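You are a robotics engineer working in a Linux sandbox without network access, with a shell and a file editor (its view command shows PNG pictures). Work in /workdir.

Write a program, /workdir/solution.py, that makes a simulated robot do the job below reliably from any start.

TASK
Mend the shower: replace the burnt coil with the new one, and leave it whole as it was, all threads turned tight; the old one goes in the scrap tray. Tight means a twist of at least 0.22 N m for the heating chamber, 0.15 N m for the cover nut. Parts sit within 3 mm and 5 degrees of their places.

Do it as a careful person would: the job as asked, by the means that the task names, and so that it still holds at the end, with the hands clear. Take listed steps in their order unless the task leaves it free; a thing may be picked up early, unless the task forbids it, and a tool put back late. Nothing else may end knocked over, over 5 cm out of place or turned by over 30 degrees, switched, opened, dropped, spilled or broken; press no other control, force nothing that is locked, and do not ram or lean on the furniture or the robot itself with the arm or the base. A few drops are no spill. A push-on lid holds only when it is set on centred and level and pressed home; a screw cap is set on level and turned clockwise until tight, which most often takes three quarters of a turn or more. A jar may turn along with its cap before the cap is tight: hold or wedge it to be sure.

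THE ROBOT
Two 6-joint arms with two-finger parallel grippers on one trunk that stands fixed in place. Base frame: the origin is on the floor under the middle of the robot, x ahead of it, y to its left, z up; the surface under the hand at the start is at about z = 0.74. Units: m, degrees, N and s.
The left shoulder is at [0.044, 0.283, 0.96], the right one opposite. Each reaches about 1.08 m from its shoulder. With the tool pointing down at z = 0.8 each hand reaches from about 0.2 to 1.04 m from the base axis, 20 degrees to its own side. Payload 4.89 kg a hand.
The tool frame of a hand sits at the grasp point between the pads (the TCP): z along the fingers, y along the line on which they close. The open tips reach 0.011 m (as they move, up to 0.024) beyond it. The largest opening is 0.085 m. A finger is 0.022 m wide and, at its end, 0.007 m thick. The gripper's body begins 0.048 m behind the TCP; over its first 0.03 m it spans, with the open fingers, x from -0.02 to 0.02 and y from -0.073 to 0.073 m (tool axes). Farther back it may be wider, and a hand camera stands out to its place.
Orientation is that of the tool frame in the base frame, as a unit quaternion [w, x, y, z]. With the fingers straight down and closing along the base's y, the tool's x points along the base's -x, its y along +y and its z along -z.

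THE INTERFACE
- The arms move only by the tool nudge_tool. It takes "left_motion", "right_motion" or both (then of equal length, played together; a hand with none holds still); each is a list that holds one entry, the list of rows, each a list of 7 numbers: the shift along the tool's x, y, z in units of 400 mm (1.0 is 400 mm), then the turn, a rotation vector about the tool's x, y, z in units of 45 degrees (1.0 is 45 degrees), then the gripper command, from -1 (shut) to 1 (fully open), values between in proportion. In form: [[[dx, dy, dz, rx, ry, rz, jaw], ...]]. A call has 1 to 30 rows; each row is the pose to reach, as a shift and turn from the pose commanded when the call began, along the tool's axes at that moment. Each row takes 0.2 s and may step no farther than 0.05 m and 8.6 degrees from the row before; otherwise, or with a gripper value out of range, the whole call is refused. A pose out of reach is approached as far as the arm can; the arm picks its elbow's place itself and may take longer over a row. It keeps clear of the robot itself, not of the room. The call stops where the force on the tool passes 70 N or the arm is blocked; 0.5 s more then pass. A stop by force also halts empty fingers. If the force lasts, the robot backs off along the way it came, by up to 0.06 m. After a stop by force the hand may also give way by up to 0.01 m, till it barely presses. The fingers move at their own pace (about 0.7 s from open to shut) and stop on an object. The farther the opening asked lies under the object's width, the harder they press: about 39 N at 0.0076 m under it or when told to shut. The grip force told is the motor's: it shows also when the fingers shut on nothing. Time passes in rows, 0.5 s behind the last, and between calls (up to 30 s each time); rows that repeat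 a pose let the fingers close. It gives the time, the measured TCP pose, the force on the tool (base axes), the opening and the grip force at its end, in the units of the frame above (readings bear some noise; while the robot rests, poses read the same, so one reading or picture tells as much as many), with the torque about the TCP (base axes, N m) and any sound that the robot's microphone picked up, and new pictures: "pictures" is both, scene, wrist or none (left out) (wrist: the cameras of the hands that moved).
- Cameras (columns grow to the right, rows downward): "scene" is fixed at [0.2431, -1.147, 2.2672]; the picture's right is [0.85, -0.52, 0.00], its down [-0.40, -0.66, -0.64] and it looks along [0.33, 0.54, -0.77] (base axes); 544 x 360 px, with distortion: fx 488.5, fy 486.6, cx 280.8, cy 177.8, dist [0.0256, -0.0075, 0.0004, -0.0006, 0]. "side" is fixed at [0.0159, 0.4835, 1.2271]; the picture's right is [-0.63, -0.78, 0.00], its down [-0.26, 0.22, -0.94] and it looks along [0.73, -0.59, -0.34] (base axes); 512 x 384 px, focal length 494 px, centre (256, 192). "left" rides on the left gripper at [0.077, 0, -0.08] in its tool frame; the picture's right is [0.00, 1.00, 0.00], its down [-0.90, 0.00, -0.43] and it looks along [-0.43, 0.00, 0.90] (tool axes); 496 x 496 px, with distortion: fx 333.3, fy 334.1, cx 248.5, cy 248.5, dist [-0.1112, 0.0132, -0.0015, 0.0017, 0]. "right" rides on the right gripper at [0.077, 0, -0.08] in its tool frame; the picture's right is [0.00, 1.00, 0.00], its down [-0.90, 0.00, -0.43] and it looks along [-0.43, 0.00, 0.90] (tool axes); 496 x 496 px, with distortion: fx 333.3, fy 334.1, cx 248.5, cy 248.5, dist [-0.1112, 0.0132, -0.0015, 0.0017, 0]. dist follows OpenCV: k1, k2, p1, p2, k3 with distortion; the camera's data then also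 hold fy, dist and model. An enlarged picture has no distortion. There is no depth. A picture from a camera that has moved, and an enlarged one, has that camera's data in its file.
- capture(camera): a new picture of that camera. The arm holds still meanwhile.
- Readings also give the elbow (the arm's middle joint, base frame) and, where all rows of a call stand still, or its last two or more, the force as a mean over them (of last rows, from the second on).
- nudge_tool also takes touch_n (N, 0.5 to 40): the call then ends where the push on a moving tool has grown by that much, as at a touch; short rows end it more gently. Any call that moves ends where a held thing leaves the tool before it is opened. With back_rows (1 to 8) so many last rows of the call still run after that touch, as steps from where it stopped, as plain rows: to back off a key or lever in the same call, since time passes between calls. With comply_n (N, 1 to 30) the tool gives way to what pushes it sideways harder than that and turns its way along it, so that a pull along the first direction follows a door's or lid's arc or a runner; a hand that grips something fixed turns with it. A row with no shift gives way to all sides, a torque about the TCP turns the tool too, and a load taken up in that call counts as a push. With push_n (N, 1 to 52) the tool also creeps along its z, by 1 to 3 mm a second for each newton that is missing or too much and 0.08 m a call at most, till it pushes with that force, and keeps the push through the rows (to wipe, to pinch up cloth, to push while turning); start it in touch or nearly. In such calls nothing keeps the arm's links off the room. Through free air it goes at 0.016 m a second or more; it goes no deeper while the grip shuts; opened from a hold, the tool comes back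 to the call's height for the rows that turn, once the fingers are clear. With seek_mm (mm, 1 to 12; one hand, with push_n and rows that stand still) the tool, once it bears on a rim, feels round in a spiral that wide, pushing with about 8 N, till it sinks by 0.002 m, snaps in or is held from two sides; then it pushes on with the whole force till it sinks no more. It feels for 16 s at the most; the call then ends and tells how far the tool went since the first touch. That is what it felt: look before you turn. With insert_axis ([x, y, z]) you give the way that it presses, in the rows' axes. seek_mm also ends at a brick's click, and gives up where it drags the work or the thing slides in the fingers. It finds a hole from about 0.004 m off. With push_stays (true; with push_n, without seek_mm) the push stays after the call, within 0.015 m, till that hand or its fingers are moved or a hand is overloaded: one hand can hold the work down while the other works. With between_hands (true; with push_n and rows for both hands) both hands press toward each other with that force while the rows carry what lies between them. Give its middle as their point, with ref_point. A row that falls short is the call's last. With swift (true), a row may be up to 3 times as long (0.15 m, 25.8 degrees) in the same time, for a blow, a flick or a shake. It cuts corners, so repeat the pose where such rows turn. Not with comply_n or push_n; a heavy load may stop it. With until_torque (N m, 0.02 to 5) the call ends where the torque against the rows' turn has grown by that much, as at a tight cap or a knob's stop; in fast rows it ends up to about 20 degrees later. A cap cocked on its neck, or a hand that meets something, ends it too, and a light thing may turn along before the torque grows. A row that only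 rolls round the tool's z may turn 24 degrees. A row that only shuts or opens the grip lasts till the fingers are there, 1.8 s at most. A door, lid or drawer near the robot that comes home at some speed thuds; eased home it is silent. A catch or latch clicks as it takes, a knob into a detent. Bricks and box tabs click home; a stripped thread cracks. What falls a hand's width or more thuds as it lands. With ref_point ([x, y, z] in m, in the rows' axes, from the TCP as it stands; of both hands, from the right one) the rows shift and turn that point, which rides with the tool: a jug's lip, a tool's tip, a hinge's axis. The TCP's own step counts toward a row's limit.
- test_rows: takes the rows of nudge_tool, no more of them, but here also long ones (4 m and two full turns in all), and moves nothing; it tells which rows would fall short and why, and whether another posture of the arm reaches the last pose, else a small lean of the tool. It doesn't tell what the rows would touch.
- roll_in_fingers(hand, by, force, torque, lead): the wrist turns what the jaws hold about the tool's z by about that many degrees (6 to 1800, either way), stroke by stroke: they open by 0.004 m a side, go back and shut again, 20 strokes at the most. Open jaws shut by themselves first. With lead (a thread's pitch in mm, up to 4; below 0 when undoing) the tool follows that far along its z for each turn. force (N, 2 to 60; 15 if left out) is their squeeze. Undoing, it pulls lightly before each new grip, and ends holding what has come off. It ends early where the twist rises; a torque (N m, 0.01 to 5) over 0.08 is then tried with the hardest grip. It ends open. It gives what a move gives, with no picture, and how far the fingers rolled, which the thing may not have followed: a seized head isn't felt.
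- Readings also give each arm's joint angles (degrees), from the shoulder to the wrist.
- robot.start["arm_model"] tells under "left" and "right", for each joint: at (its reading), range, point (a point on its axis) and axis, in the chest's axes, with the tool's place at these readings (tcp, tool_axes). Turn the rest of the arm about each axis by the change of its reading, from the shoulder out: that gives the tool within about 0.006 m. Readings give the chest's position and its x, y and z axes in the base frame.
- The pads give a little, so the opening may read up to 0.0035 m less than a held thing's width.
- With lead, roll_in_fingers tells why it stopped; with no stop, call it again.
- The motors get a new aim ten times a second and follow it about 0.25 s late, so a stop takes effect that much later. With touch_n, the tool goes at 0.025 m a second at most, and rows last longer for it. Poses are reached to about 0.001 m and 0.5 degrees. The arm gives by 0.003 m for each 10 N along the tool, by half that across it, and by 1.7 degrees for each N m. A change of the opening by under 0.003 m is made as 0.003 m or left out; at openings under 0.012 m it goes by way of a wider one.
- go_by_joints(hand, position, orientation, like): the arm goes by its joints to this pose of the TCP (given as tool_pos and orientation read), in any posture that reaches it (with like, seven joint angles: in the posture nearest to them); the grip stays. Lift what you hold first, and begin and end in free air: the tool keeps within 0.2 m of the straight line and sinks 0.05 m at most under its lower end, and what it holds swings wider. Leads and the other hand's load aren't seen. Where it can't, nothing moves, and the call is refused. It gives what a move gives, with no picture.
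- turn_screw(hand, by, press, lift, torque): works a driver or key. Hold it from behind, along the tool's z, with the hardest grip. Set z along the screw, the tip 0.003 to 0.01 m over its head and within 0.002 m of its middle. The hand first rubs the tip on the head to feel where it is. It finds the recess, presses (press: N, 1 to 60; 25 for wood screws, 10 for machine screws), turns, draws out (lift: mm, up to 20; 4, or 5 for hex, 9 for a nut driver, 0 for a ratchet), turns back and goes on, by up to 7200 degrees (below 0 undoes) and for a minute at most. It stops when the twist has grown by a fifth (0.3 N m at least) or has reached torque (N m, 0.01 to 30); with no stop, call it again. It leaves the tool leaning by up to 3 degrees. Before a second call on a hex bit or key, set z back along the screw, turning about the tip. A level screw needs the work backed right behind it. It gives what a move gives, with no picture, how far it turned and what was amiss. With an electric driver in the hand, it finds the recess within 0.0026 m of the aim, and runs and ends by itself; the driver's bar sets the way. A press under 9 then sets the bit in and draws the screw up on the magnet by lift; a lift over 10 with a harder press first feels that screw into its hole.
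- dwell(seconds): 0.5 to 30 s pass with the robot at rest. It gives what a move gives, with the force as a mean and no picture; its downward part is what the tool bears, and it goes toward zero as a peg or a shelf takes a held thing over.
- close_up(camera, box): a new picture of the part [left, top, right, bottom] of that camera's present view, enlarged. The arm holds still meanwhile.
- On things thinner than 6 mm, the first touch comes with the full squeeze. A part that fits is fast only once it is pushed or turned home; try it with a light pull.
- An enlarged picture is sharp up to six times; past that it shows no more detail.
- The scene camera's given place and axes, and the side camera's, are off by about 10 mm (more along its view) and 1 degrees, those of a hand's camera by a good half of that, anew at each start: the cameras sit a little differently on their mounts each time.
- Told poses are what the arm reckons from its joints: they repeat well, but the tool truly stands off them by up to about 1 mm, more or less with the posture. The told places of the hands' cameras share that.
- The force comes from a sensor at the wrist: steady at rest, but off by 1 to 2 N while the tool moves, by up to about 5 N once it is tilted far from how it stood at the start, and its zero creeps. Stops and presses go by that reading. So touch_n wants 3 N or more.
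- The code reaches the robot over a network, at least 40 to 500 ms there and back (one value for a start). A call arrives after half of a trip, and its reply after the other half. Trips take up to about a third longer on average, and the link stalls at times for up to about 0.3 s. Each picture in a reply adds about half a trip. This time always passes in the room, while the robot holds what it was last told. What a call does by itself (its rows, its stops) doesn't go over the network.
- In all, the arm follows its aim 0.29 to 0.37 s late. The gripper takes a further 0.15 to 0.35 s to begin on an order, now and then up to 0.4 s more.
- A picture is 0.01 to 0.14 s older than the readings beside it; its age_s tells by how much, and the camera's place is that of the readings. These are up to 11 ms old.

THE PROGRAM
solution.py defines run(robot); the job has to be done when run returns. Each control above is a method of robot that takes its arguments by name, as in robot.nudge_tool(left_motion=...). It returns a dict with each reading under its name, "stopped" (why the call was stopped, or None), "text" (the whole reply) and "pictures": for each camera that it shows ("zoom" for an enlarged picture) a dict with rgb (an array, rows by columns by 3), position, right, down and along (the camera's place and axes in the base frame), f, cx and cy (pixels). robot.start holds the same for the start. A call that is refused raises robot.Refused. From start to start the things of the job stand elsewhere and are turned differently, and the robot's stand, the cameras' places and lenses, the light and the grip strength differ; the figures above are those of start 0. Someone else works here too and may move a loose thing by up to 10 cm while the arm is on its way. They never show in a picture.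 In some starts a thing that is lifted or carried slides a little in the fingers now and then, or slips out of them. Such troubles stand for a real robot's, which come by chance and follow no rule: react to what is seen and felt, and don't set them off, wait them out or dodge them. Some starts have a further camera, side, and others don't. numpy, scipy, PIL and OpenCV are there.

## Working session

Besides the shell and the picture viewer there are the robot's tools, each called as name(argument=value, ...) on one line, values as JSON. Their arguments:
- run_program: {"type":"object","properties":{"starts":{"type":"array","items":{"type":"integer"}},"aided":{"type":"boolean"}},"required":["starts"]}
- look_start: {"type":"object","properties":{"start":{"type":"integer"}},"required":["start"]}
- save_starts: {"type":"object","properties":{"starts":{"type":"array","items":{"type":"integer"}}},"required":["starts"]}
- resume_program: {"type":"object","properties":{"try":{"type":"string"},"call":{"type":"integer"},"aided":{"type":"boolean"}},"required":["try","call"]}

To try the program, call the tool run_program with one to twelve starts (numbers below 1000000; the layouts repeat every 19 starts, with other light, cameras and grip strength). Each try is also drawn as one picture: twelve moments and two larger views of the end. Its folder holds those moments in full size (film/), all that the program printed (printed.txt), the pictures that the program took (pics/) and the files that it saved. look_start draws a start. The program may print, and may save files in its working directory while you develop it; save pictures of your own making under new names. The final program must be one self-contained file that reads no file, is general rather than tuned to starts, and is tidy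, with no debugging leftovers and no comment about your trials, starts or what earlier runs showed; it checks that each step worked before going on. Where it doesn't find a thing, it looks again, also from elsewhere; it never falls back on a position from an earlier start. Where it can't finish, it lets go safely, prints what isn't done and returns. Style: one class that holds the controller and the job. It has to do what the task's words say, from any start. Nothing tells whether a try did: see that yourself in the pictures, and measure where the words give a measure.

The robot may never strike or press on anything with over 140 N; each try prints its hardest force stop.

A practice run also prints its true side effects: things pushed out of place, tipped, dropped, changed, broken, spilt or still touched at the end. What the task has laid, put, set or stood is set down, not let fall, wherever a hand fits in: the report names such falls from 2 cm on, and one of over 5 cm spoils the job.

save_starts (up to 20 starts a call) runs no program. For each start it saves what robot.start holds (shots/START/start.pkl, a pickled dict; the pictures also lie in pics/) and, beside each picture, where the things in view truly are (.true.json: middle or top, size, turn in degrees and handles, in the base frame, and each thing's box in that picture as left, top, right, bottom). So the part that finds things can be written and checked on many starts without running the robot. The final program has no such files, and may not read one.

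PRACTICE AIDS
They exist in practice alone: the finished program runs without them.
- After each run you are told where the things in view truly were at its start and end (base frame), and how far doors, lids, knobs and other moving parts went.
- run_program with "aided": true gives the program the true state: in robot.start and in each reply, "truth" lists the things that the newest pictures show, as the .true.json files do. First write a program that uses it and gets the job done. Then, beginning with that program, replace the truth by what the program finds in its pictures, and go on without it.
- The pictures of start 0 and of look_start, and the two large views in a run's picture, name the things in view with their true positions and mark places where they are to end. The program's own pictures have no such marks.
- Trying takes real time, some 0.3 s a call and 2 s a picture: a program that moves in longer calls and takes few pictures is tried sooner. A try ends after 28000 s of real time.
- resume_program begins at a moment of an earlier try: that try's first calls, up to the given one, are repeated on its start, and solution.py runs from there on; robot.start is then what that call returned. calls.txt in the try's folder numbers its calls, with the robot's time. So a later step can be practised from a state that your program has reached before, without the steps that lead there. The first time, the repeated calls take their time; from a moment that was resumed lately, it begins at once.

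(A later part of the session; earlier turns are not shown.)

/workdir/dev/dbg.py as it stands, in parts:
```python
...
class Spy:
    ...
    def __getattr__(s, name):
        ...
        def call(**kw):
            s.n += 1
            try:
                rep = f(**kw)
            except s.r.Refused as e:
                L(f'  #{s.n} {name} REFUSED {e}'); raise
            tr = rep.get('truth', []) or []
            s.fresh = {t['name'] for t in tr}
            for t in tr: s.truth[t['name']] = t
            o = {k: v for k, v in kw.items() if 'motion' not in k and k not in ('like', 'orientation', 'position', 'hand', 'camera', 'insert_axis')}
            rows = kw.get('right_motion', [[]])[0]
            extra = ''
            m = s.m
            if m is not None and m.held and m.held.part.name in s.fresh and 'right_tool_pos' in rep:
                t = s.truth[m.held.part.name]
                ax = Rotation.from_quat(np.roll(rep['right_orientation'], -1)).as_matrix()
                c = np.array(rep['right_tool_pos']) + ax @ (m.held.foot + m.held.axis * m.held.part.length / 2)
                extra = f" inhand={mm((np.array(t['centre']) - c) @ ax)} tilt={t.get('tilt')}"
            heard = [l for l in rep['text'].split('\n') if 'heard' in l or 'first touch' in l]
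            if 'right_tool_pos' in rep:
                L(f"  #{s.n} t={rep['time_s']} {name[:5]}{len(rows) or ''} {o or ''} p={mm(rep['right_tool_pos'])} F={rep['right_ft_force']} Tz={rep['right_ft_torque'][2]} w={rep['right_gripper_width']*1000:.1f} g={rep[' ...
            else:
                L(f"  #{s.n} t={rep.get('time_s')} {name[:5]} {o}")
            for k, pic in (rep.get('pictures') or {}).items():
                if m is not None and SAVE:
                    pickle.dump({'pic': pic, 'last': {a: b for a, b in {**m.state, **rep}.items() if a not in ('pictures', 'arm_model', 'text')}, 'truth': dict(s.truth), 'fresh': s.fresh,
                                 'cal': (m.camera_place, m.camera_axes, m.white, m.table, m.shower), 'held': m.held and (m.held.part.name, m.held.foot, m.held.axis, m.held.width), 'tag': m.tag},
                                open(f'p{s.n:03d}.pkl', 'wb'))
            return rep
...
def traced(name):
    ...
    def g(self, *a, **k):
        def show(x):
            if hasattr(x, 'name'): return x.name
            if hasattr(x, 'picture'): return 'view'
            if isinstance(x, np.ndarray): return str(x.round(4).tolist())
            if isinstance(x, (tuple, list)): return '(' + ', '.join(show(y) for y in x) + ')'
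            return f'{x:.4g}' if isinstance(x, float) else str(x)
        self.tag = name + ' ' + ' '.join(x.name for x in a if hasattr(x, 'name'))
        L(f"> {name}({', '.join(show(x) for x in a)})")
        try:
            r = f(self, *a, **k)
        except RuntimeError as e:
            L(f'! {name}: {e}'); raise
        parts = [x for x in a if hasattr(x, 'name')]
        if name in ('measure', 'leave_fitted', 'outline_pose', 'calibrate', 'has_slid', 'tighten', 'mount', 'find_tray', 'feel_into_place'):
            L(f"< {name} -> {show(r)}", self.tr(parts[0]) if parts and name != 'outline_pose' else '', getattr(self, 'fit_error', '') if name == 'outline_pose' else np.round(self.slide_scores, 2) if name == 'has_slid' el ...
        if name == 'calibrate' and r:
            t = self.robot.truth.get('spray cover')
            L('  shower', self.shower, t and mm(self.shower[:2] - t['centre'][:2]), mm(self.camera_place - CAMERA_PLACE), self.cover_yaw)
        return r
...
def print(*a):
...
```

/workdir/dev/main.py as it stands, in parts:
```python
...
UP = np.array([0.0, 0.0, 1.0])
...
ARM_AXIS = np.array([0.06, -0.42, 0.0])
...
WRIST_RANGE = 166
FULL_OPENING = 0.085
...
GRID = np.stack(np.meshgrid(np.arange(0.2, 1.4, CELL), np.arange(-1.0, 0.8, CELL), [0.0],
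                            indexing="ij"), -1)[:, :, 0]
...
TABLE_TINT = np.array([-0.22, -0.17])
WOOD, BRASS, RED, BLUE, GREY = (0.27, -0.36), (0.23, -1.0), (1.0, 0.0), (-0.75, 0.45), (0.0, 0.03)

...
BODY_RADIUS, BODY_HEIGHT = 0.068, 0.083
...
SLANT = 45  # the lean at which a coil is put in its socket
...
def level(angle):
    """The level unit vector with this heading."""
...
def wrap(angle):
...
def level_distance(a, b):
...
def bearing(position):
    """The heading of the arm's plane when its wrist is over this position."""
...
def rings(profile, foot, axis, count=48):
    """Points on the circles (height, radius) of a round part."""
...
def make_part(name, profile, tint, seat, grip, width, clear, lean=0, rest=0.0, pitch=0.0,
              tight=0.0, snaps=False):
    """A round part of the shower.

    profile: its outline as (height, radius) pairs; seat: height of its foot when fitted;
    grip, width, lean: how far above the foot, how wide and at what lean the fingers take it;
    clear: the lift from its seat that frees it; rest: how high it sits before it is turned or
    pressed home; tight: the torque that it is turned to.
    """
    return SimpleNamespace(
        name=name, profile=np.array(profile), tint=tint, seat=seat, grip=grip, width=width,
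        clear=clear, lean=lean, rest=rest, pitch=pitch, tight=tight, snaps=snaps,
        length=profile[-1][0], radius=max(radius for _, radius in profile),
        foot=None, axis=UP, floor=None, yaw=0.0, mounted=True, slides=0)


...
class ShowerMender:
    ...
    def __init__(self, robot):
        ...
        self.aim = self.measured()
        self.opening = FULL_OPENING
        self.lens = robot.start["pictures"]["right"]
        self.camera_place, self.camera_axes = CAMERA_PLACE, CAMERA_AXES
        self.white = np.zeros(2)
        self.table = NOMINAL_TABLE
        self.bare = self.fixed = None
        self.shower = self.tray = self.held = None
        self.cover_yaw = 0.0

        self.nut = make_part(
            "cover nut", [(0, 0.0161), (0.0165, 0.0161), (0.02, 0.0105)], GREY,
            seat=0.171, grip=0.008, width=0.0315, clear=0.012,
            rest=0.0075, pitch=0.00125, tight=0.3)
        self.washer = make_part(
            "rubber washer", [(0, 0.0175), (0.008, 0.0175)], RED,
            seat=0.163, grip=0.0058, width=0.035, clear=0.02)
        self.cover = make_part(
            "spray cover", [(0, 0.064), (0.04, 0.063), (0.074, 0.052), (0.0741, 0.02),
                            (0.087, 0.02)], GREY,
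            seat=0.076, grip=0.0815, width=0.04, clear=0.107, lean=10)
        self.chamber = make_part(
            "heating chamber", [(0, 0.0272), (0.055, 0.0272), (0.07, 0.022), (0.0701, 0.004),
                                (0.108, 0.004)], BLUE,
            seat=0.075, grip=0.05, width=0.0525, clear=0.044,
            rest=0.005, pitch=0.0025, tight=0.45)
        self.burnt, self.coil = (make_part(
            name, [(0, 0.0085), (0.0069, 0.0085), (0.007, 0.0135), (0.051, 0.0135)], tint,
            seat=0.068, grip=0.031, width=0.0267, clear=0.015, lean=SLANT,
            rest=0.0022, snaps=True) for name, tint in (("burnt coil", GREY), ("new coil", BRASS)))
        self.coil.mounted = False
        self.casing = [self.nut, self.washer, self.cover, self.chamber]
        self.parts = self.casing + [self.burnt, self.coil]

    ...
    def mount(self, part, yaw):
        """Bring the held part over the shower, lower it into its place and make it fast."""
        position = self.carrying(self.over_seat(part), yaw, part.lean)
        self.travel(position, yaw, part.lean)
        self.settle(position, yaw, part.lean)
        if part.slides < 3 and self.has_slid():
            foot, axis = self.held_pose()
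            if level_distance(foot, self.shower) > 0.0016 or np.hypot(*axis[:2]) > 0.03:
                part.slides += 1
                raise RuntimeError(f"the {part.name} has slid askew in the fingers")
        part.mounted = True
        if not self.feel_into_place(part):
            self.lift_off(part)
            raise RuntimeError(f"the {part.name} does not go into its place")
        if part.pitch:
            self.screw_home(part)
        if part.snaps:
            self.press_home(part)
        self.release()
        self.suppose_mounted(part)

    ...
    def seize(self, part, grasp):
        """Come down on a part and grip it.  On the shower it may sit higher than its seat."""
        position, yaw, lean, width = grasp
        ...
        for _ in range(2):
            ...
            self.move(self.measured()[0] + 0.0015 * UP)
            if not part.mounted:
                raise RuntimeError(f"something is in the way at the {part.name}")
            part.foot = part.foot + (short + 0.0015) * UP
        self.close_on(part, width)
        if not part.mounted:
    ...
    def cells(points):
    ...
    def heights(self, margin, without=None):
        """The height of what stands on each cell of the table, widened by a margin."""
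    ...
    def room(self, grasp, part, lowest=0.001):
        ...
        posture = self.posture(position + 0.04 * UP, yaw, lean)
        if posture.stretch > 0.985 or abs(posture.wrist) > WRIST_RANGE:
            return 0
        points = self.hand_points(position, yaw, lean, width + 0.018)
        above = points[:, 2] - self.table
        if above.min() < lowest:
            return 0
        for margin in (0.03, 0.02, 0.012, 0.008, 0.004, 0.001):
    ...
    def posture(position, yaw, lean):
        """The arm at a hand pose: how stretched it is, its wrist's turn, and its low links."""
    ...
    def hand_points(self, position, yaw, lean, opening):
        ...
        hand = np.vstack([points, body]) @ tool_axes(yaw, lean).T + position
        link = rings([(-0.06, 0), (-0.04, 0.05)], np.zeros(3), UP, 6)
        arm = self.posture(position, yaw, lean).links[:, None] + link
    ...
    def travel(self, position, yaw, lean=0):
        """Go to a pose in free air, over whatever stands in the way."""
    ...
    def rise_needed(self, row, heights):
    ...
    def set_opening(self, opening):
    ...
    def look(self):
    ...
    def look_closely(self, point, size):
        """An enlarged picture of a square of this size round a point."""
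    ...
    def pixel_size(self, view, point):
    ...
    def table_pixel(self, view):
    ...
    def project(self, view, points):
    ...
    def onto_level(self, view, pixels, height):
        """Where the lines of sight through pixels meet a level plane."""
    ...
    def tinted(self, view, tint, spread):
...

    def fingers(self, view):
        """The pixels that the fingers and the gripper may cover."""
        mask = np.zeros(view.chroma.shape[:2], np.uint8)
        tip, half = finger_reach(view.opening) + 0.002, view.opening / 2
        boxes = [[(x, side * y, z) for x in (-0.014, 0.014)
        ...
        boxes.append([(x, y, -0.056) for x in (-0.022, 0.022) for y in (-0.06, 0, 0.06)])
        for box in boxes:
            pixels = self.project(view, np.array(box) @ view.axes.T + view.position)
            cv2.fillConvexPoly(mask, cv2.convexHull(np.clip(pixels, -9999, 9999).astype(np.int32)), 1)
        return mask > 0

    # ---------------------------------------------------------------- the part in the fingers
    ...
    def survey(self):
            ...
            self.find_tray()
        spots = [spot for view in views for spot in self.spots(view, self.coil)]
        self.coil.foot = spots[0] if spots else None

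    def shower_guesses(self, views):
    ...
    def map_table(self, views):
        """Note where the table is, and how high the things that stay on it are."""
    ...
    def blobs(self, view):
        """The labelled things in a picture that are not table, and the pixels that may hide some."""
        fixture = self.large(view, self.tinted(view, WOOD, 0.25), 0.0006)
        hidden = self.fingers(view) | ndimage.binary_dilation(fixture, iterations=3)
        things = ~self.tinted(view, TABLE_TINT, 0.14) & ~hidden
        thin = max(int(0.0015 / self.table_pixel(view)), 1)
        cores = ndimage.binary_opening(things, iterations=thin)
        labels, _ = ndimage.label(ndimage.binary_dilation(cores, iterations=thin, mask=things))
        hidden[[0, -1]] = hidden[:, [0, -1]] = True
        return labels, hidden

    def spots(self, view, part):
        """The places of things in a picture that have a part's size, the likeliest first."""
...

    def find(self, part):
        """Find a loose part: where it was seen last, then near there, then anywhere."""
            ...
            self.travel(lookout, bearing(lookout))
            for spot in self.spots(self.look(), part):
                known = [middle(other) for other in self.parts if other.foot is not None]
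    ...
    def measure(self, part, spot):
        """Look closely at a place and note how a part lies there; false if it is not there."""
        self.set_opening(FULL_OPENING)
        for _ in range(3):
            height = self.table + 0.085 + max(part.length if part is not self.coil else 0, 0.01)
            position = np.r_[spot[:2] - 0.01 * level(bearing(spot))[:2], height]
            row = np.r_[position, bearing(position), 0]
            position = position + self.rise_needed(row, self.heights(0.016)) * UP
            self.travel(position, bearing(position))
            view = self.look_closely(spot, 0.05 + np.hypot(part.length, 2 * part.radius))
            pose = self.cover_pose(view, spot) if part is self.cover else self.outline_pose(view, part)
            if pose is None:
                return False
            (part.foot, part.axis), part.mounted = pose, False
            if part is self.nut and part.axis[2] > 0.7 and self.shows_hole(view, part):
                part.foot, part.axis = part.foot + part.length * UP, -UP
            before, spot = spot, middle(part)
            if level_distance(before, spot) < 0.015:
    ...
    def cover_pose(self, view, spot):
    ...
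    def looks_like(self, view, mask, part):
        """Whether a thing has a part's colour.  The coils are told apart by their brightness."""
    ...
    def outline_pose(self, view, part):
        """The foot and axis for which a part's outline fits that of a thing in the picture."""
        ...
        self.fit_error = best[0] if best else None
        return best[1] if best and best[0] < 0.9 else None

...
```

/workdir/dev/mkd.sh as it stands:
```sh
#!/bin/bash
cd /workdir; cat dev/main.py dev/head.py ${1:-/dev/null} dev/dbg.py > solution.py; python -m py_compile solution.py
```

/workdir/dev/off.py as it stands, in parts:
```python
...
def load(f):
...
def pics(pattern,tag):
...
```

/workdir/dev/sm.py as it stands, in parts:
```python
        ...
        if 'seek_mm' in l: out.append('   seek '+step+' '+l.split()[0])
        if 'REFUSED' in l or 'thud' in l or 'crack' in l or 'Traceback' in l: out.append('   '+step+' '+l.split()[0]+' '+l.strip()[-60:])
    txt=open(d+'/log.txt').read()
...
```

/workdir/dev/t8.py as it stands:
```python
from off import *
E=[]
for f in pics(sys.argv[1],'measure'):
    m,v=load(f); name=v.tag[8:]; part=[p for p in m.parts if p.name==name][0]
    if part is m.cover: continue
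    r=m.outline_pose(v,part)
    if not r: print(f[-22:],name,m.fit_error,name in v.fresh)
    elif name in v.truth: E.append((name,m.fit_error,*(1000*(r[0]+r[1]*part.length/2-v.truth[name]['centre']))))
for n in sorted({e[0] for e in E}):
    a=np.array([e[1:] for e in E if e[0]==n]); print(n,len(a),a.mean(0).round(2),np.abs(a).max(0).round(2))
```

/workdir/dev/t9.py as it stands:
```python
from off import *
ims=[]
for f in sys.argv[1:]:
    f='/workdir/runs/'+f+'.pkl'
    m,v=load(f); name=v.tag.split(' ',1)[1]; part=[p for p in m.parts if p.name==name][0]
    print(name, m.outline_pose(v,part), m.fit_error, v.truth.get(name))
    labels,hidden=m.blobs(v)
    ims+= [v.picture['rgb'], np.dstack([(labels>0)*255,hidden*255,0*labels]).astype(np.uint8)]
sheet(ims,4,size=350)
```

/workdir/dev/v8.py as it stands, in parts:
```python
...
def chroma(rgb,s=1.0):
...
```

View /workdir/dev/v.png

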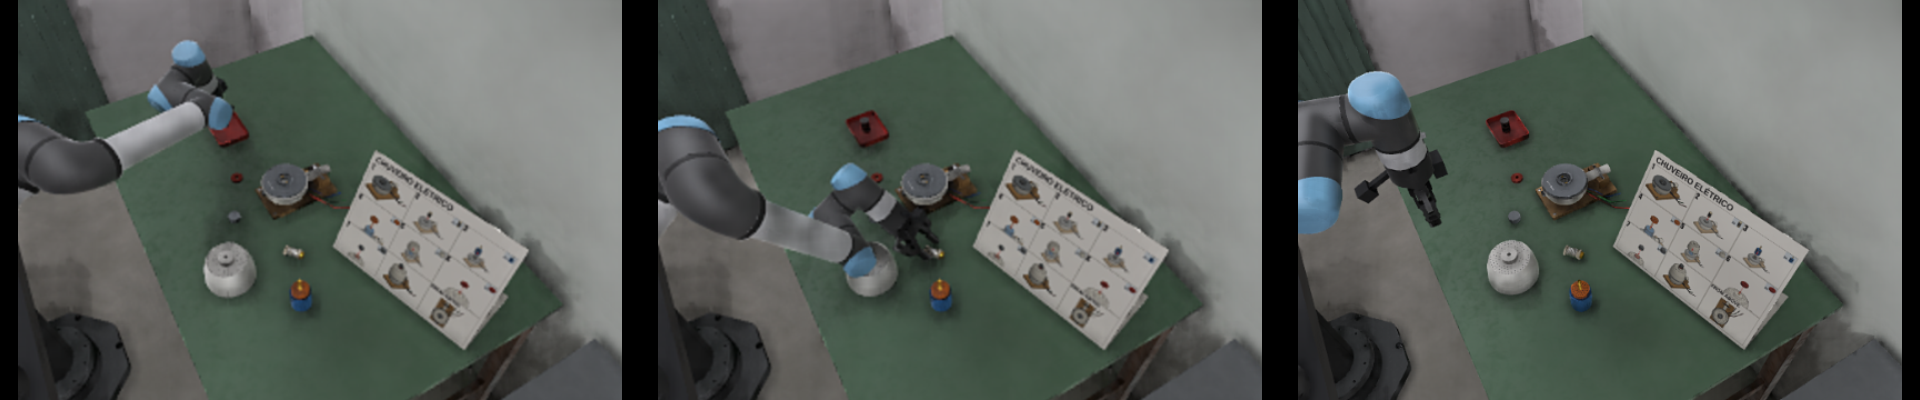

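```bash
cd /workdir; cat > solution.py <<'E'
import numpy as np
from scipy.spatial.transform import Rotation
from PIL import Image
def run(robot):
    s=robot.start
    print(s['right_tool_pos'], s['right_joint angles'])
    ax=Rotation.from_quat(np.roll(s['right_orientation'],-1)).as_matrix()
    d=np.array([0,0,-0.038])@ax/0.4
    rows=[[*(d*k/8),0,0,0,0.05] for k in range(1,9)]
    print(robot.test_rows(right_motion=[rows])['text'][:600])
    r=robot.nudge_tool(right_motion=[rows],touch_n=6,pictures='scene')
    print(r['text'][:1200])
    for cam in ('scene','side'):
        try:
            p=robot.close_up(camera=cam,box=[120,130,330,330] if cam=='scene' else [150,100,500,380])
        except Exception as e: print(e)
E
```

```text
(no output)
```

resume_program(try="026_start131", call=168, aided=true)

```text
start 131: the program ran to its end; ended at 362 s after 4 calls; force stops 0; side effects: shower cover is still touched; picture: runs/027_start131/film.png
truly, at the start (base frame, m): spray cover middle [0.86, -0.2, 0.859], turned -90.0 degrees; rubber washer middle [0.86, -0.2, 0.907], turned -90.0 degrees; new coil middle [0.788, -0.39, 0.753], turned -51.0 degrees; cover nut middle [0.86, -0.2, 0.921], turned -90.0 degrees; shower scrap top [0.82, 0.13, 0.744], turned -90.0 degrees
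truly, at the end (base frame, m): scale sieve middle [0.74, -0.52, 0.804], turned -33.0 degrees; spray cover middle [0.62, -0.36, 0.784], turned -108.0 degrees; rubber washer middle [0.765, -0.068, 0.744], turned -82.0 degrees; new coil middle [0.788, -0.39, 0.753], turned -51.0 degrees; heating chamber middle [0.74, -0.52, 0.794], turned -32.0 degrees; cover nut middle [0.699, -0.2, 0.75], turned -167.0 degrees; burnt coil middle [0.815, 0.126, 0.769], turned -68.0 degrees; shower scrap top [0.82, 0.13, 0.744], turned -90.0 degrees; leaflet middle [1.041, -0.593, 0.873], turned -73.0 degrees
[0.7766, -0.3747, 0.8063] [4.0, 46.9, 0.0, 98.6, 175.7, 125.2, -134.9]
every row is in reach
time_s: 360.5
left_tool_pos: [0.3483, 0.5502, 1.15]
left_orientation: [0.001, 0.0, 1.0, 0.0]
left_ft_force: [-0.9, 0.5, 0.1]
left_ft_torque: [-0.06, -0.12, 0.02]
left_gripper_width: 0.0851
left_gripper_force: 0.0
left_joint angles: [-49.2, -28.1, 0.0, 109.7, 81.7, 90.0, -49.2]
left_elbow: [-0.066, 0.2641, 1.335]
right_tool_pos: [0.7784, -0.3749, 0.7749]
right_orientation: [0.162, 0.833, -0.397, 0.349]
right_ft_force: [-1.5, 0.2, 0.7]
right_ft_torque: [0.02, -0.09, 0.13]
right_gripper_width: 0.0452
right_gripper_force: 0.2
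right_joint angles: [4.1, 50.9, 0.0, 97.6, 178.9, 125.4, -134.8]
right_elbow: [0.388, -0.39, 1.2281]
right joints allow a turn about the tool's z of: [310.0, -40.0]
the right forearm leant on something, up to 48 N
chest position: [-0.0009, 0.0003, 0.96]
chest axes: [[1.0, -0.0001, 0.0012], [0.0001, 1.0, -0.0004], [-0.0012, 0.0004, 1.0]]
hardest press of base, trunk or arm so far: 48 N
```

```bash
cd /workdir; python - <<'E'
import re
p='dev/main.py'; s=open(p).read()
def rep(a,b,n=1):
    global s
    assert s.count(a)==n,(a,s.count(a)); s=s.replace(a,b)
rep("link = rings([(-0.06, 0), (-0.04, 0.05)], np.zeros(3), UP, 6)","link = rings([(-0.085, 0.025), (-0.065, 0.06), (-0.02, 0.085)], np.zeros(3), UP, 10)")
rep("""        self.cover_yaw = 0.0

""","""        self.cover_yaw = 0.0
        self.blocked = []

""")
rep("""            if not part.mounted:
                raise RuntimeError(f"something is in the way at the {part.name}")
""","""            if not part.mounted:
                self.blocked.append(grasp)
                raise RuntimeError(f"something is in the way at the {part.name}")
""")
rep("""        if posture.stretch > 0.985 or abs(posture.wrist) > WRIST_RANGE:
            return 0
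""","""        if posture.stretch > 0.985 or abs(posture.wrist) > WRIST_RANGE:
            return 0
        if any(level_distance(position, other[0]) < 0.01 and abs(wrap(yaw - other[1])) < 10
               and abs(lean - other[2]) < 10 for other in self.blocked):
            return 0
""")
rep("""        for box in boxes:
            pixels = self.project(view, np.array(box) @ view.axes.T + view.position)
            cv2.fillConvexPoly(mask, cv2.convexHull(np.clip(pixels, -9999, 9999).astype(np.int32)), 1)
        return mask > 0
""","""        return np.any([self.covered(view, np.array(box) @ view.axes.T + view.position)
                       for box in boxes], axis=0)
""")
rep("""        \"\"\"The pixels that the fingers and the gripper may cover.\"\"\"
        mask = np.zeros(view.chroma.shape[:2], np.uint8)
""","""        \"\"\"The pixels that the fingers and the gripper may cover.\"\"\"
""")
rep("""    def fingers(self, view):
""","""    def covered(self, view, points):
        \"\"\"The pixels within the outline of some points.\"\"\"
        outline = cv2.convexHull(np.clip(self.project(view, points), -9999, 9999).astype(np.int32))
        return cv2.fillConvexPoly(np.zeros(view.chroma.shape[:2], np.uint8), outline, 1) > 0

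    def fingers(self, view):
""")
rep("""        hidden = self.fingers(view) | ndimage.binary_dilation(fixture, iterations=3)
        things = ~self.tinted(view, TABLE_TINT, 0.14) & ~hidden
        thin = max(int(0.0015 / self.table_pixel(view)), 1)
        cores = ndimage.binary_opening(things, iterations=thin)
        labels, _ = ndimage.label(ndimage.binary_dilation(cores, iterations=thin, mask=things))
""","""        body = rings([(0.016, BODY_RADIUS), (BODY_HEIGHT, BODY_RADIUS)], self.shower, UP)
        hidden = self.fingers(view) | self.covered(view, body)
        hidden |= ndimage.binary_dilation(fixture, iterations=3)
        things = ~self.tinted(view, TABLE_TINT, 0.14) & ~hidden
        thin = 0.003 / self.table_pixel(view)  # wires are no part of a thing
        cores = ndimage.distance_transform_edt(things) > thin
        labels, _ = ndimage.label(things & (ndimage.distance_transform_edt(~cores) < 1.4 * thin))
""")
rep("""        part.mounted = True
        raise RuntimeError(f"the {part.name} was not found")
""","""        part.mounted = True
        part.misses += 1
        raise RuntimeError(f"the {part.name} was not found")
""")
rep("mounted=True, slides=0)","mounted=True, slides=0, misses=0)")
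rep("""        \"\"\"Look closely at a place and note how a part lies there; false if it is not there.\"\"\"
        self.set_opening(FULL_OPENING)
        for _ in range(3):
            height = self.table + 0.085 + max(part.length if part is not self.coil else 0, 0.01)
            position = np.r_[spot[:2] - 0.01 * level(bearing(spot))[:2], height]
            row = np.r_[position, bearing(position), 0]
            position = position + self.rise_needed(row, self.heights(0.016)) * UP
            self.travel(position, bearing(position))
            view = self.look_closely(spot, 0.05 + np.hypot(part.length, 2 * part.radius))
            pose = self.cover_pose(view, spot) if part is self.cover else self.outline_pose(view, part)
            if pose is None:
                return False
""","""        \"\"\"Look closely at a place and note how a part lies there; false if it is not there.

        After each search in vain the camera looks from another side.
        \"\"\"
        self.set_opening(FULL_OPENING)
        for looks in range(3):
            yaw = bearing(spot) + (0, 70, -70, 140, -140)[part.misses % 5]
            height = self.table + 0.085 + max(part.length if part is not self.coil else 0, 0.01)
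            position = np.r_[(spot - 0.01 * level(yaw))[:2], height]
            position[2] += self.rise_needed(np.r_[position, yaw, 0], self.heights(0.016))
            self.travel(position, yaw)
            view = self.look_closely(spot, 0.05 + np.hypot(part.length, 2 * part.radius))
            pose = self.cover_pose(view, spot) if part is self.cover else self.outline_pose(view, part)
            if pose is None:
                return looks > 0
""")
open(p,'w').write(s)
p='dev/dbg.py'; s=open(p).read()
rep("if 'heard' in l or 'first touch' in l]","if 'heard' in l or 'first touch' in l or 'leant' in l]")
open(p,'w').write(s)
p='dev/sm.py'; s=open(p).read()
rep("if 'REFUSED' in l or","if 'REFUSED' in l or 'leant' in l or")
open(p,'w').write(s)
E
cd dev; time python t8.py '024_start*' ; python t9.py 026_start132/p199 026_start132/p207 026_start132/p219 026_start132/p205 2>&1 | cut -c1-120
```

```text
cover nut 25 [ 0.2   0.55  0.19 -0.44] [0.25 1.29 1.41 0.84]
heating chamber 25 [ 0.35  0.19  0.26 -0.43] [0.47 0.97 1.34 0.84]
new coil 31 [ 0.15  0.48 -0.05 -0.16] [0.24 1.36 1.86 1.34]
rubber washer 24 [ 0.25  0.13  0.11 -0.43] [0.3  1.32 0.96 0.84]
heating chamber None 1.2696008138935375 {'name': 'heating chamber', 'centre': [0.804, -0.263, 0.794], 'size': [0.053, 0.
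heating chamber None 1.1957437540125353 {'name': 'heating chamber', 'centre': [0.804, -0.263, 0.794], 'size': [0.053, 0.
heating chamber (array([ 0.8043, -0.2621,  0.7396]), array([0., 0., 1.])) 0.8915126390008385 {'name': 'heating chamber',
heating chamber (array([ 0.8044, -0.2635,  0.7396]), array([0., 0., 1.])) 0.2807808414290275 {'name': 'heating chamber',
real	0m16.835s
user	0m15.645s
sys	0m1.018s
```

View /workdir/dev/v.png

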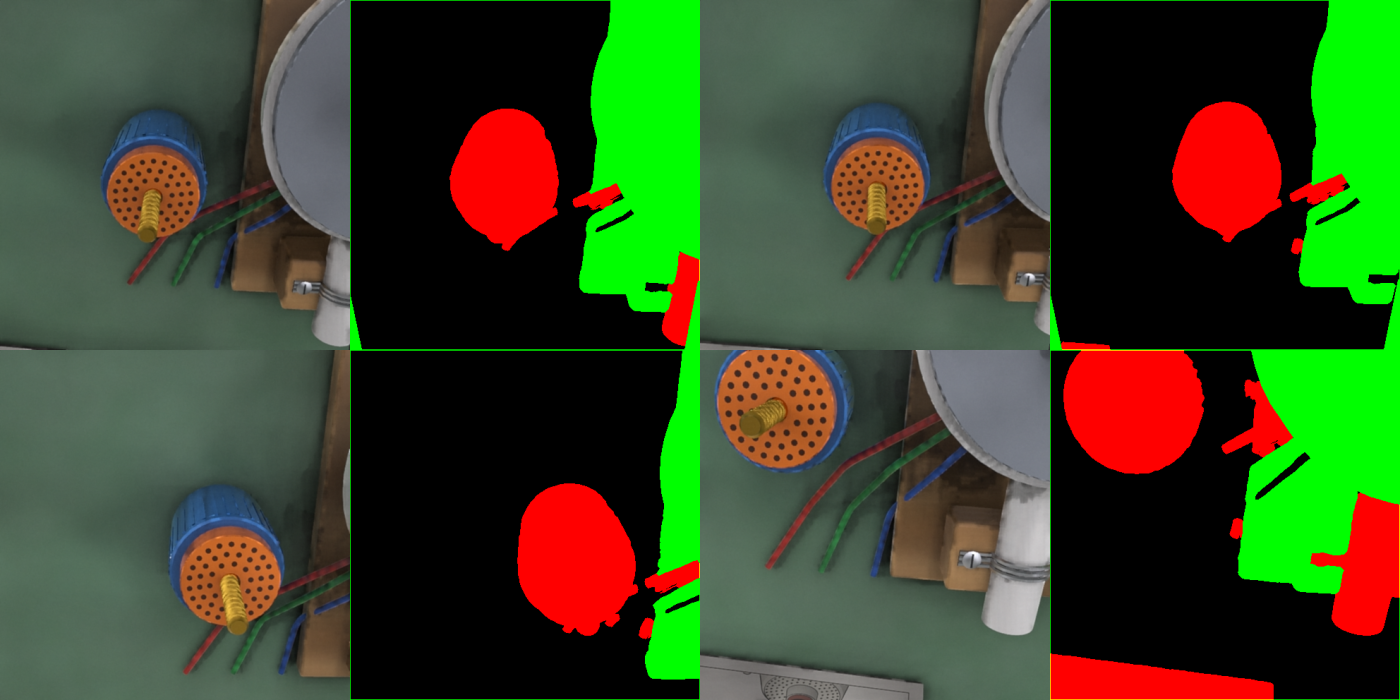

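```bash
cd /workdir; python - <<'E'
p='dev/main.py'; s=open(p).read()
def rep(a,b,n=1):
    global s
    assert s.count(a)==n,(a,s.count(a)); s=s.replace(a,b)
rep("< 1.4 * thin))","< 1.3 * thin))")
rep("best[0] < 0.9 else","best[0] < 0.5 + 30 * part.radius else")
open(p,'w').write(s)
E
cd dev; cat > t14.py <<'E'
from off import *
import re
for d in sorted(glob.glob('/workdir/runs/02[0456]_start*')):
    fs=sorted(glob.glob(d+'/p*.pkl'))
    first=[f for f in fs if 'measure new coil' in pickle.load(open(f,'rb'))['tag']][0]
    m,v0=load(first)
    m.cover_yaw=float([l for l in open(d+'/log.txt') if l.startswith('  shower')][0].split()[-1])
    views=[]
    for f in fs[:3]:
        dd=pickle.load(open(f,'rb')); m.state.update(dd['last']); views.append(m.view(dd['pic']))
    m.map_table(views)
    t=np.array(v0.truth['new coil']['centre'])
    sp=[[round(1000*float(M.level_distance(s,t))) for s in m.spots(v,m.coil)] for v in views]
    flat=[x for l in sp for x in l]
    print(d[-12:],sp if not flat or max(flat)>15 else 'ok',end='; ')
E
python t14.py; echo; python t8.py '02[056]_start*' | tail -22;  python t9.py 026_start132/p199 026_start132/p207 2>&1 | cut -c1-120
```

```text
/020_start11 [[6, 191, 212], [5], [8, 151]]; /020_start12 ok; /020_start16 [[7], [6, 237], [29]]; /020_start17 [[5, 198, 213], [9, 198], [134, 38]]; s/020_start2 [[198, 10, 196, 204], [9, 203, 502], [9]]; /020_start23 [[10], [13, 98, 111], [33]]; s/020_start3 [[5, 263, 291], [2, 522, 279], [8]]; /020_start30 [[6, 188, 198], [5], [9, 136]]; /020_start31 [[3], [6, 286, 187, 179], [204]]; /020_start37 [[7, 116], [5, 99, 116], []]; s/020_start8 [[2, 296], [5, 303], []]; s/020_start9 [[5, 148], [7, 131], [41]]; 024_start100 ok; 024_start101 [[2, 355, 343, 352], [3], [310]]; 024_start102 [[5, 220, 220], [2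, 477], [10]]; 024_start103 [[3, 296], [8, 302], []]; 024_start104 ok; 024_start105 [[10, 286], [11, 106], [18, 39]]; 024_start106 ok; 024_start107 [[4, 172, 195], [6, 182], []]; 024_start108 [[2, 313], [6, 343], [265]]; 024_start109 [[10, 256], [13], []]; 024_start110 [[4, 466], [6, 238], []]; 024_start111 [[5], [8], [34]]; 025_start112 [[5, 198, 213], [8, 201], []]; 025_start113 [[7, 116, 114, 112], [4], []]; 025_start114 [[4], [7, 207], [32]]; 025_start115 [[5, 242], [4, 229, 238], [13]]; 025_start116 [[9, 208], [11, 200], [12]]; 025_start117 [[3], [3, 285], [12, 260]]; 025_start118 [[10], [11, 98, 107], [24]]; 025_start119 [[9, 101], [6], [9]]; 025_start120 ok; 025_start121 [[4, 213, 180], [2], [7]]; 025_start122 [[3], [6, 300], []]; 025_start123 [[6, 127, 148], [7], [33]]; 026_start124 [[9, 286, 105], [9, 110], [19]]; 026_start125 [[7], [3], [9, 143]]; 026_start126 [[4], [7, 180], []]; 026_start127 [[3, 323], [6, 343], []]; 026_start128 [[466, 9, 256], [11, 265], []]; 026_start129 [[5, 248, 229], [6, 238], []]; 026_start130 ok; 026_start131 [[5, 181, 201], [10, 201], [136]]; 026_start132 [[8], [5, 104], []]; 026_start133 [[4, 197, 215], [7, 229], [169, 26]]; 026_start134 [[6, 231], [5, 237], [10]]; 026_start135 [[208, 11, 194, 206], [11, 202], [12]]; 
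/026_start132/p251.pkl heating chamber None True
/026_start132/p259.pkl heating chamber None True
/026_start132/p261.pkl heating chamber None True
/026_start132/p269.pkl heating chamber None True
/026_start132/p281.pkl heating chamber None True
/026_start132/p287.pkl heating chamber None True
/026_start132/p289.pkl heating chamber None True
/026_start132/p293.pkl heating chamber None True
/026_start132/p301.pkl heating chamber None True
/026_start132/p303.pkl heating chamber None True
/026_start132/p311.pkl heating chamber None True
/026_start132/p323.pkl heating chamber None True
/026_start132/p329.pkl heating chamber None True
/026_start132/p331.pkl heating chamber None True
/026_start132/p335.pkl heating chamber None True
/026_start132/p345.pkl heating chamber None True
/026_start132/p347.pkl heating chamber None True
/026_start132/p355.pkl heating chamber None True
cover nut 79 [ 0.21 -2.71  0.02 -5.59] [  0.51 129.6    4.38 201.14]
heating chamber 86 [ 0.4  -4.45 -2.01 -2.28] [  1.21 201.64  83.17  75.14]
new coil 106 [ 0.17  0.58  0.05 -0.16] [0.45 1.91 1.57 3.04]
rubber washer 80 [ 0.26 -0.36  5.96 -6.6 ] [  0.35  19.88 160.46 163.14]
heating chamber (array([ 0.8048, -0.2629,  0.7396]), array([0., 0., 1.])) 1.2144034272340085 {'name': 'heating chamber',
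heating chamber (array([ 0.8055, -0.2628,  0.7396]), array([0., 0., 1.])) 1.1145956004890445 {'name': 'heating chamber',
```

```bash
cd /workdir/dev; cat > t15.py <<'E'
from off import *
from scipy import ndimage
T=[];F=[]
for d in sorted(glob.glob('/workdir/runs/02[0456]_start*')):
    fs=sorted(glob.glob(d+'/p*.pkl'))
    first=[f for f in fs if 'measure new coil' in pickle.load(open(f,'rb'))['tag']][0]
    m,v0=load(first)
    m.cover_yaw=float([l for l in open(d+'/log.txt') if l.startswith('  shower')][0].split()[-1])
    views=[]
    for f in fs[:3]:
        dd=pickle.load(open(f,'rb')); m.state.update(dd['last']); views.append(m.view(dd['pic']))
    m.map_table(views)
    t=np.array(v0.truth['new coil']['centre']); part=m.coil
    for view in views:
        labels,_=m.blobs(view); col=m.tinted(view,part.tint,0.45)
        for s in m.spots(view,part):
            best=min(range(1,labels.max()+1),key=lambda l:np.linalg.norm(np.mean(np.nonzero(labels==l),1)[::-1]-m.project(view,s)))
            mask=labels==best
            area=mask.sum()*m.pixel_size(view,s)**2*1e6
            (T if M.level_distance(s,t)<0.045 else F).append((col[mask].mean(),area,m.fixed[m.cells(s)],*(s-m.shower)[:2]))
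T=np.array(T);F=np.array(F)
print(np.percentile(T[:,:3],[0,5,25,50,95],axis=0)); print(np.percentile(F[:,:3],[0,50,75,95,100],axis=0)); print(F[F[:,0]>0.01].round(3))
E
python t15.py; sed -i "s/elif name in v.truth:/elif name in v.fresh:/" t8.py;  python t8.py '02[056]_start*' | grep -v "start132" | tail -12
```

```text
[[   0.      182.8035    0.    ]
 [   0.      567.1221    0.    ]
 [   0.     1295.9287    0.    ]
 [   0.035  1398.2112    0.    ]
 [   0.1357 1836.5268    0.    ]]
[[   0.       91.5506    0.    ]
 [   0.      229.2835    0.04  ]
 [   0.      375.6758    0.04  ]
 [   0.     1411.0731    0.04  ]
 [   0.     2493.5818    0.04  ]]
[]
/025_start115/p292.pkl burnt coil None True
/025_start115/p295.pkl burnt coil None True
/025_start115/p303.pkl burnt coil None True
/025_start115/p307.pkl burnt coil None True
/025_start115/p311.pkl burnt coil 3.513301050618661 False
/025_start115/p316.pkl burnt coil None False
/025_start115/p318.pkl burnt coil None False
/026_start124/p269.pkl cover nut None True
cover nut 77 [ 0.2   0.59  0.14 -0.51] [0.44 3.1  1.82 2.54]
heating chamber 84 [ 0.4   0.24 -0.07 -0.55] [1.21 1.15 1.22 2.54]
new coil 105 [ 0.17  0.58  0.05 -0.16] [0.45 1.91 1.57 3.04]
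rubber washer 77 [ 0.26  0.39  0.05 -0.51] [0.35 1.55 1.64 2.54]
```

```bash
cd /workdir; python - <<'E'
p='dev/main.py'; s=open(p).read()
def rep(a,b,n=1):
    global s
    assert s.count(a)==n,(a,s.count(a)); s=s.replace(a,b)
a=s.index("    def spots(self, view, part):"); b=s.index("    def find(self, part):")
s=s[:a]+'''    def spots(self, views, part):
        """The places of things in pictures that have a part's size, the likeliest first."""
        open_table = ndimage.binary_erosion(self.bare & (self.fixed < 0.05), iterations=3)
        open_table &= level_distance(GRID, ARM_AXIS) < 1.0
        height = self.table + min(part.length / 2, 0.03)
        area = 1.6 * part.radius * (part.length + part.radius)
        spots = []
        for view in views:
            labels, _ = self.blobs(view)
            for label in range(1, labels.max() + 1):
                pixels = np.argwhere(labels == label)[:, ::-1]
                spot = self.onto_level(view, pixels.mean(0), height)[0]
                misfit = abs(np.log(len(pixels) * self.pixel_size(view, spot) ** 2 / area))
                if misfit < 1.2 and open_table[self.cells(spot)]:
                    spots.append((misfit - self.looks_like(view, labels == label, part), spot))
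        return [spot for _, spot in sorted(spots, key=lambda entry: entry[0])]

'''+s[b:]
rep("""        spots = [spot for view in views for spot in self.spots(view, self.coil)]
        self.coil.foot = spots[0] if spots else None
""","""        self.coil.foot = next(iter(self.spots(views, self.coil)), None)
""")
rep("self.spots(self.look(), part)","self.spots([self.look()], part)")
rep("WOOD, BRASS, RED, BLUE, GREY = (0.27, -0.36), (0.23, -1.0), (1.0, 0.0), (-0.75, 0.45), (0.0, 0.03)","WOOD, RED, BLUE, GREY = (0.27, -0.36), (1.0, 0.0), (-0.75, 0.45), (0.0, 0.03)")
rep("""(0.051, 0.0135)], tint,
            seat=0.068, grip=0.031, width=0.0267, clear=0.015, lean=SLANT,
            rest=0.0022, snaps=True) for name, tint in (("burnt coil", GREY), ("new coil", BRASS)))""","""(0.051, 0.0135)], None,
            seat=0.068, grip=0.031, width=0.0267, clear=0.015, lean=SLANT,
            rest=0.0022, snaps=True) for name in ("burnt coil", "new coil"))""")
open(p,'w').write(s)
E
cd dev; python - <<'E'
s=open('t14.py').read()
a=s.index("    sp=")
s=s[:a]+"""    sp=[round(1000*float(M.level_distance(s,t))) for s in m.spots(views,m.coil)]
    print(sp,end=' ')
"""
open('t14.py','w').write(s)
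E
python t14.py; echo; cat > t16.py <<'E'
from off import *
# whole views taken in searches: where does each loose part rank?
for f in pics('02[0456]_start*','find '):
    m,v=load(f); d=os.path.dirname(f)
    if v.picture['rgb'].shape[0]!=496 or 'dist' not in v.picture: continue
    m.cover_yaw=float([l for l in open(d+'/log.txt') if l.startswith('  shower')][0].split()[-1])
    keep=dict(m.state); views=[]
    for g in sorted(glob.glob(d+'/p*.pkl'))[:3]:
        dd=pickle.load(open(g,'rb')); m.state.update(dd['last']); views.append(m.view(dd['pic']))
    m.map_table(views); out=[]
    for part in m.parts:
        if part.name in v.fresh:
            t=np.array(v.truth[part.name]['centre'])
            if M.level_distance(t,m.shower)>0.05 and part is not m.burnt:
                out.append((part.name[-5:],[round(1000*float(M.level_distance(s,t))) for s in m.spots([v],part)]))
    print(f[-18:-4],out)
E
python t16.py | head -30
```

```text
[5, 6, 8, 151, 184, 319] [4, 6, 183] [6, 7] [9, 5, 134, 344, 38] [9, 198, 9, 10] [10, 13, 620, 33, 98] [2, 5, 8, 263, 522] [5, 6, 9, 322, 284, 183] [6, 3, 170] [5, 7, 95] [2, 5] [7, 5] [7, 7, 12] [2, 3, 310, 346, 596] [2, 5, 10, 477, 222] [3, 8] [8, 6, 65] [11, 10, 286, 18] [5, 5, 10, 184] [6, 4] [2, 6, 307] [10, 13] [4, 6, 466] [8, 5] [8, 5] [4, 7, 99, 116] [7, 4] [4, 5, 13, 229] [12, 9, 11] [3, 260, 12, 3, 273] [10, 11, 24, 98] [6, 9, 9] [0, 4, 318, 342, 348] [4, 2, 7, 198, 235] [3, 6] [7, 6, 33] [9, 19, 9, 286] [7, 3, 9, 185, 322] [4, 7, 163] [3, 6, 446, 308, 323] [9, 466, 11] [5, 6] [7, 6] [10, 5, 145, 136, 349, 181] [5, 8, 97, 95, 104] [7, 4, 169, 26] [5, 6, 10, 231] [12, 208, 11, 11] 
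```

```bash
cd /workdir/dev; sed -i "s/pics('02\[0456\]_start\*','find ')/pics('02[0456]_start*','outline_pose')/; s/if v.picture\['rgb'\].shape\[0\]!=496 or 'dist' not in v.picture: continue/if 'dist' not in v.picture: continue/" t16.py; python t16.py | awk 'NR%2==1' | head -24 | cut -c1-220
```

```text
20_start2/p174 [('r nut', [144, 2, 285, 411]), ('asher', [2, 142, 289, 131]), ('cover', [5]), ('amber', [560]), (' coil', [137, 6, 254, 134, 290])]
20_start2/p185 [('r nut', [131, 8, 287]), ('asher', [1, 157, 284]), ('cover', [4]), ('amber', [4, 243]), (' coil', [128, 10, 144, 284])]
20_start2/p192 [('r nut', [4, 142, 247]), ('asher', [282, 140, 207]), ('cover', [498]), (' coil', [11, 146, 170])]
20_start2/p199 [('r nut', [285]), ('asher', [3]), ('cover', [11, 243]), ('amber', [6]), (' coil', [146])]
20_start2/p214 [('r nut', [321, 145, 1, 174, 285]), ('asher', [2, 436, 169, 142, 288, 176]), ('cover', []), ('amber', [213, 554]), (' coil', [137, 3, 134, 146, 206, 286])]
_start114/p324 [('r nut', [1, 221]), ('asher', [0, 225])]
_start115/p200 [('r nut', [3, 122, 236, 282]), ('asher', [2, 159, 244, 130]), ('cover', [4, 562]), ('amber', [389, 1, 202]), (' coil', [5, 123, 138, 118, 217])]
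_start115/p205 [('r nut', [2, 114]), ('asher', [239, 135]), ('cover', [574, 201]), ('amber', [3, 408]), (' coil', [19, 129])]
_start115/p211 [('r nut', [127, 307, 240]), ('asher', [4, 173, 129]), ('cover', [4]), (' coil', [14, 131, 242])]
_start115/p221 [('r nut', []), ('asher', []), ('cover', [579]), (' coil', [])]
_start115/p246 [('r nut', [2, 122, 237, 283]), ('asher', [2, 159, 243, 130]), ('cover', [3, 562]), ('amber', [389, 1, 202]), (' coil', [5, 123, 137, 119, 218])]
_start115/p257 [('r nut', [2, 114]), ('asher', [240, 135]), ('cover', [575, 201]), ('amber', [2, 408]), (' coil', [19, 129])]
_start115/p263 [('r nut', [125, 306, 239]), ('asher', [4, 174, 104, 131]), ('cover', [4]), (' coil', [12, 242, 131])]
_start115/p272 [('r nut', []), ('asher', []), ('cover', [579]), (' coil', [])]
_start115/p298 [('r nut', [2, 122, 288, 236]), ('asher', [2, 166, 244, 130]), ('cover', [4, 563]), ('amber', [390, 1, 201]), (' coil', [5, 123, 137, 118, 224])]
_start115/p305 [('r nut', [2, 113]), ('asher', [240, 136]), ('cover', [575, 202]), ('amber', [2, 408]), (' coil', [20, 130])]
_start115/p313 [('r nut', [125, 308, 239, 310]), ('asher', [4, 171, 188, 131]), ('cover', [4]), (' coil', [12, 131, 242])]
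_start115/p323 [('r nut', []), ('asher', []), ('cover', [578]), (' coil', [])]
_start132/p201 [('r nut', [1, 173]), ('asher', [16, 187]), ('cover', [39, 247]), ('amber', [10, 199])]
_start132/p213 [('r nut', [2]), ('asher', [186]), ('cover', [3, 249]), ('amber', [12, 240])]
_start132/p217 [('r nut', [208, 228, 307]), ('asher', [370, 333]), ('cover', []), ('amber', [26])]
_start132/p229 [('r nut', []), ('asher', []), ('cover', [3]), ('amber', [])]
_start132/p243 [('r nut', [2, 184, 317]), ('asher', [1, 137, 189, 266]), ('cover', [32, 242]), ('amber', [6, 205])]
_start132/p253 [('r nut', [3, 321, 183]), ('asher', [2, 190, 275]), ('cover', [4, 509]), ('amber', [8, 426])]
```

```bash
cd /workdir; cp dev/main.py dev/main_v4.py; sed -i '/self.fit_error = /d; /self.slide_scores = /d' dev/main.py; sed -i "s/np.round(self.slide_scores, 2) if name == 'has_slid' else //" dev/dbg.py; sed -i "s/m.fit_error/0/g" dev/t8.py dev/t9.py; awk 'length>100{print FILENAME":"FNR": "$0}' dev/main.py | cut -d: -f2-; python -m pyflakes dev/main.py 2>&1 | head; for n in $(grep -o "^[A-Z_, ]* =" dev/main.py | tr ',=' '  '); do c=$(grep -c "\b$n\b" dev/main.py); [ $c -lt 2 ] && echo unused $n; done; for n in $(grep -o "def [a-z_]*" dev/main.py | cut -c5-); do c=$(grep -c "\b$n\b" dev/main.py); [ $c -lt 2 ] && echo unused $n; done
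```

```text
717:         stopped = self.note(self.robot.nudge_tool(right_motion=[np.array(rows).tolist()], **options))
746:             poses = [(row[:3], self.aim[1]) for row in self.line(start, np.r_[position, start[3:]], step)]
757:         if self.fixed is not None and np.any(np.abs(end - start)[[0, 1, 3, 4]] > (0.005, 0.005, 3, 3)):
841:         reply = self.robot.close_up(camera="right", box=np.r_[centre - half, centre + half].astype(int).tolist())
857:         x, y = np.clip(np.moveaxis(local[..., :2] / np.maximum(local[..., 2:], 1e-3), -1, 0), -1.3, 1.3)
918:         beside = [ndimage.map_coordinates(strength, pixels + side * across, order=1) for side in (-1, 1)]
1009:             table = table + (visible & self.from_above(view, self.tinted(view, TABLE_TINT, 0.14), height))
1013:             total = [cv2.filter2D(np.float32(image), -1, np.float32(kernel)) for image in (count, seen)]
1026:         image = cv2.GaussianBlur(np.log(view.picture["rgb"].astype(np.float32).mean(2) + 8), (0, 0), blur)
1034:                   for before, after in ((curve[v, u - 1], curve[v, u + 1]), (curve[v - 1, u], curve[v + 1, u]))]
1064:             warp = cv2.findHomography(pattern[found], plane[partners[found]])[0] if found.sum() > 30 else None
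1090:         """See the cover's holes from several sides; fit the camera's mount and the shower's place."""
1092:         for back, height, turn, lean in ((0.12, 0.19, 0, 0), (0.1, 0.11, 0, 30), (0.03, 0.1, 130, 0),
1104:             return CAMERA_PLACE + x[:3] / 1000, CAMERA_AXES @ Rotation.from_rotvec(x[3:6], degrees=True).as_matrix()
1136:         seen = np.any([self.from_above(view, ~self.fingers(view), self.table) for view in views], axis=0)
1150:         core = ndimage.binary_opening(~green & ~(~self.bare & (behind[..., 0] < 0)), np.ones((35, 35)))
1190:         """The labelled things in a picture that are not table, and the pixels that may hide some."""
1255:             pose = self.cover_pose(view, spot) if part is self.cover else self.outline_pose(view, part)
1283:             return self.tinted(view, part.tint, 0.2 if part.tint is GREY else 0.45)[mask].mean() > 0.1
1315:                 beyond = 1000 * depth * ((local[:, :2] / local[:, 2:] @ directions).max(0) - extents.max(0))
python3.13: No module named pyflakes
unused __init__
```

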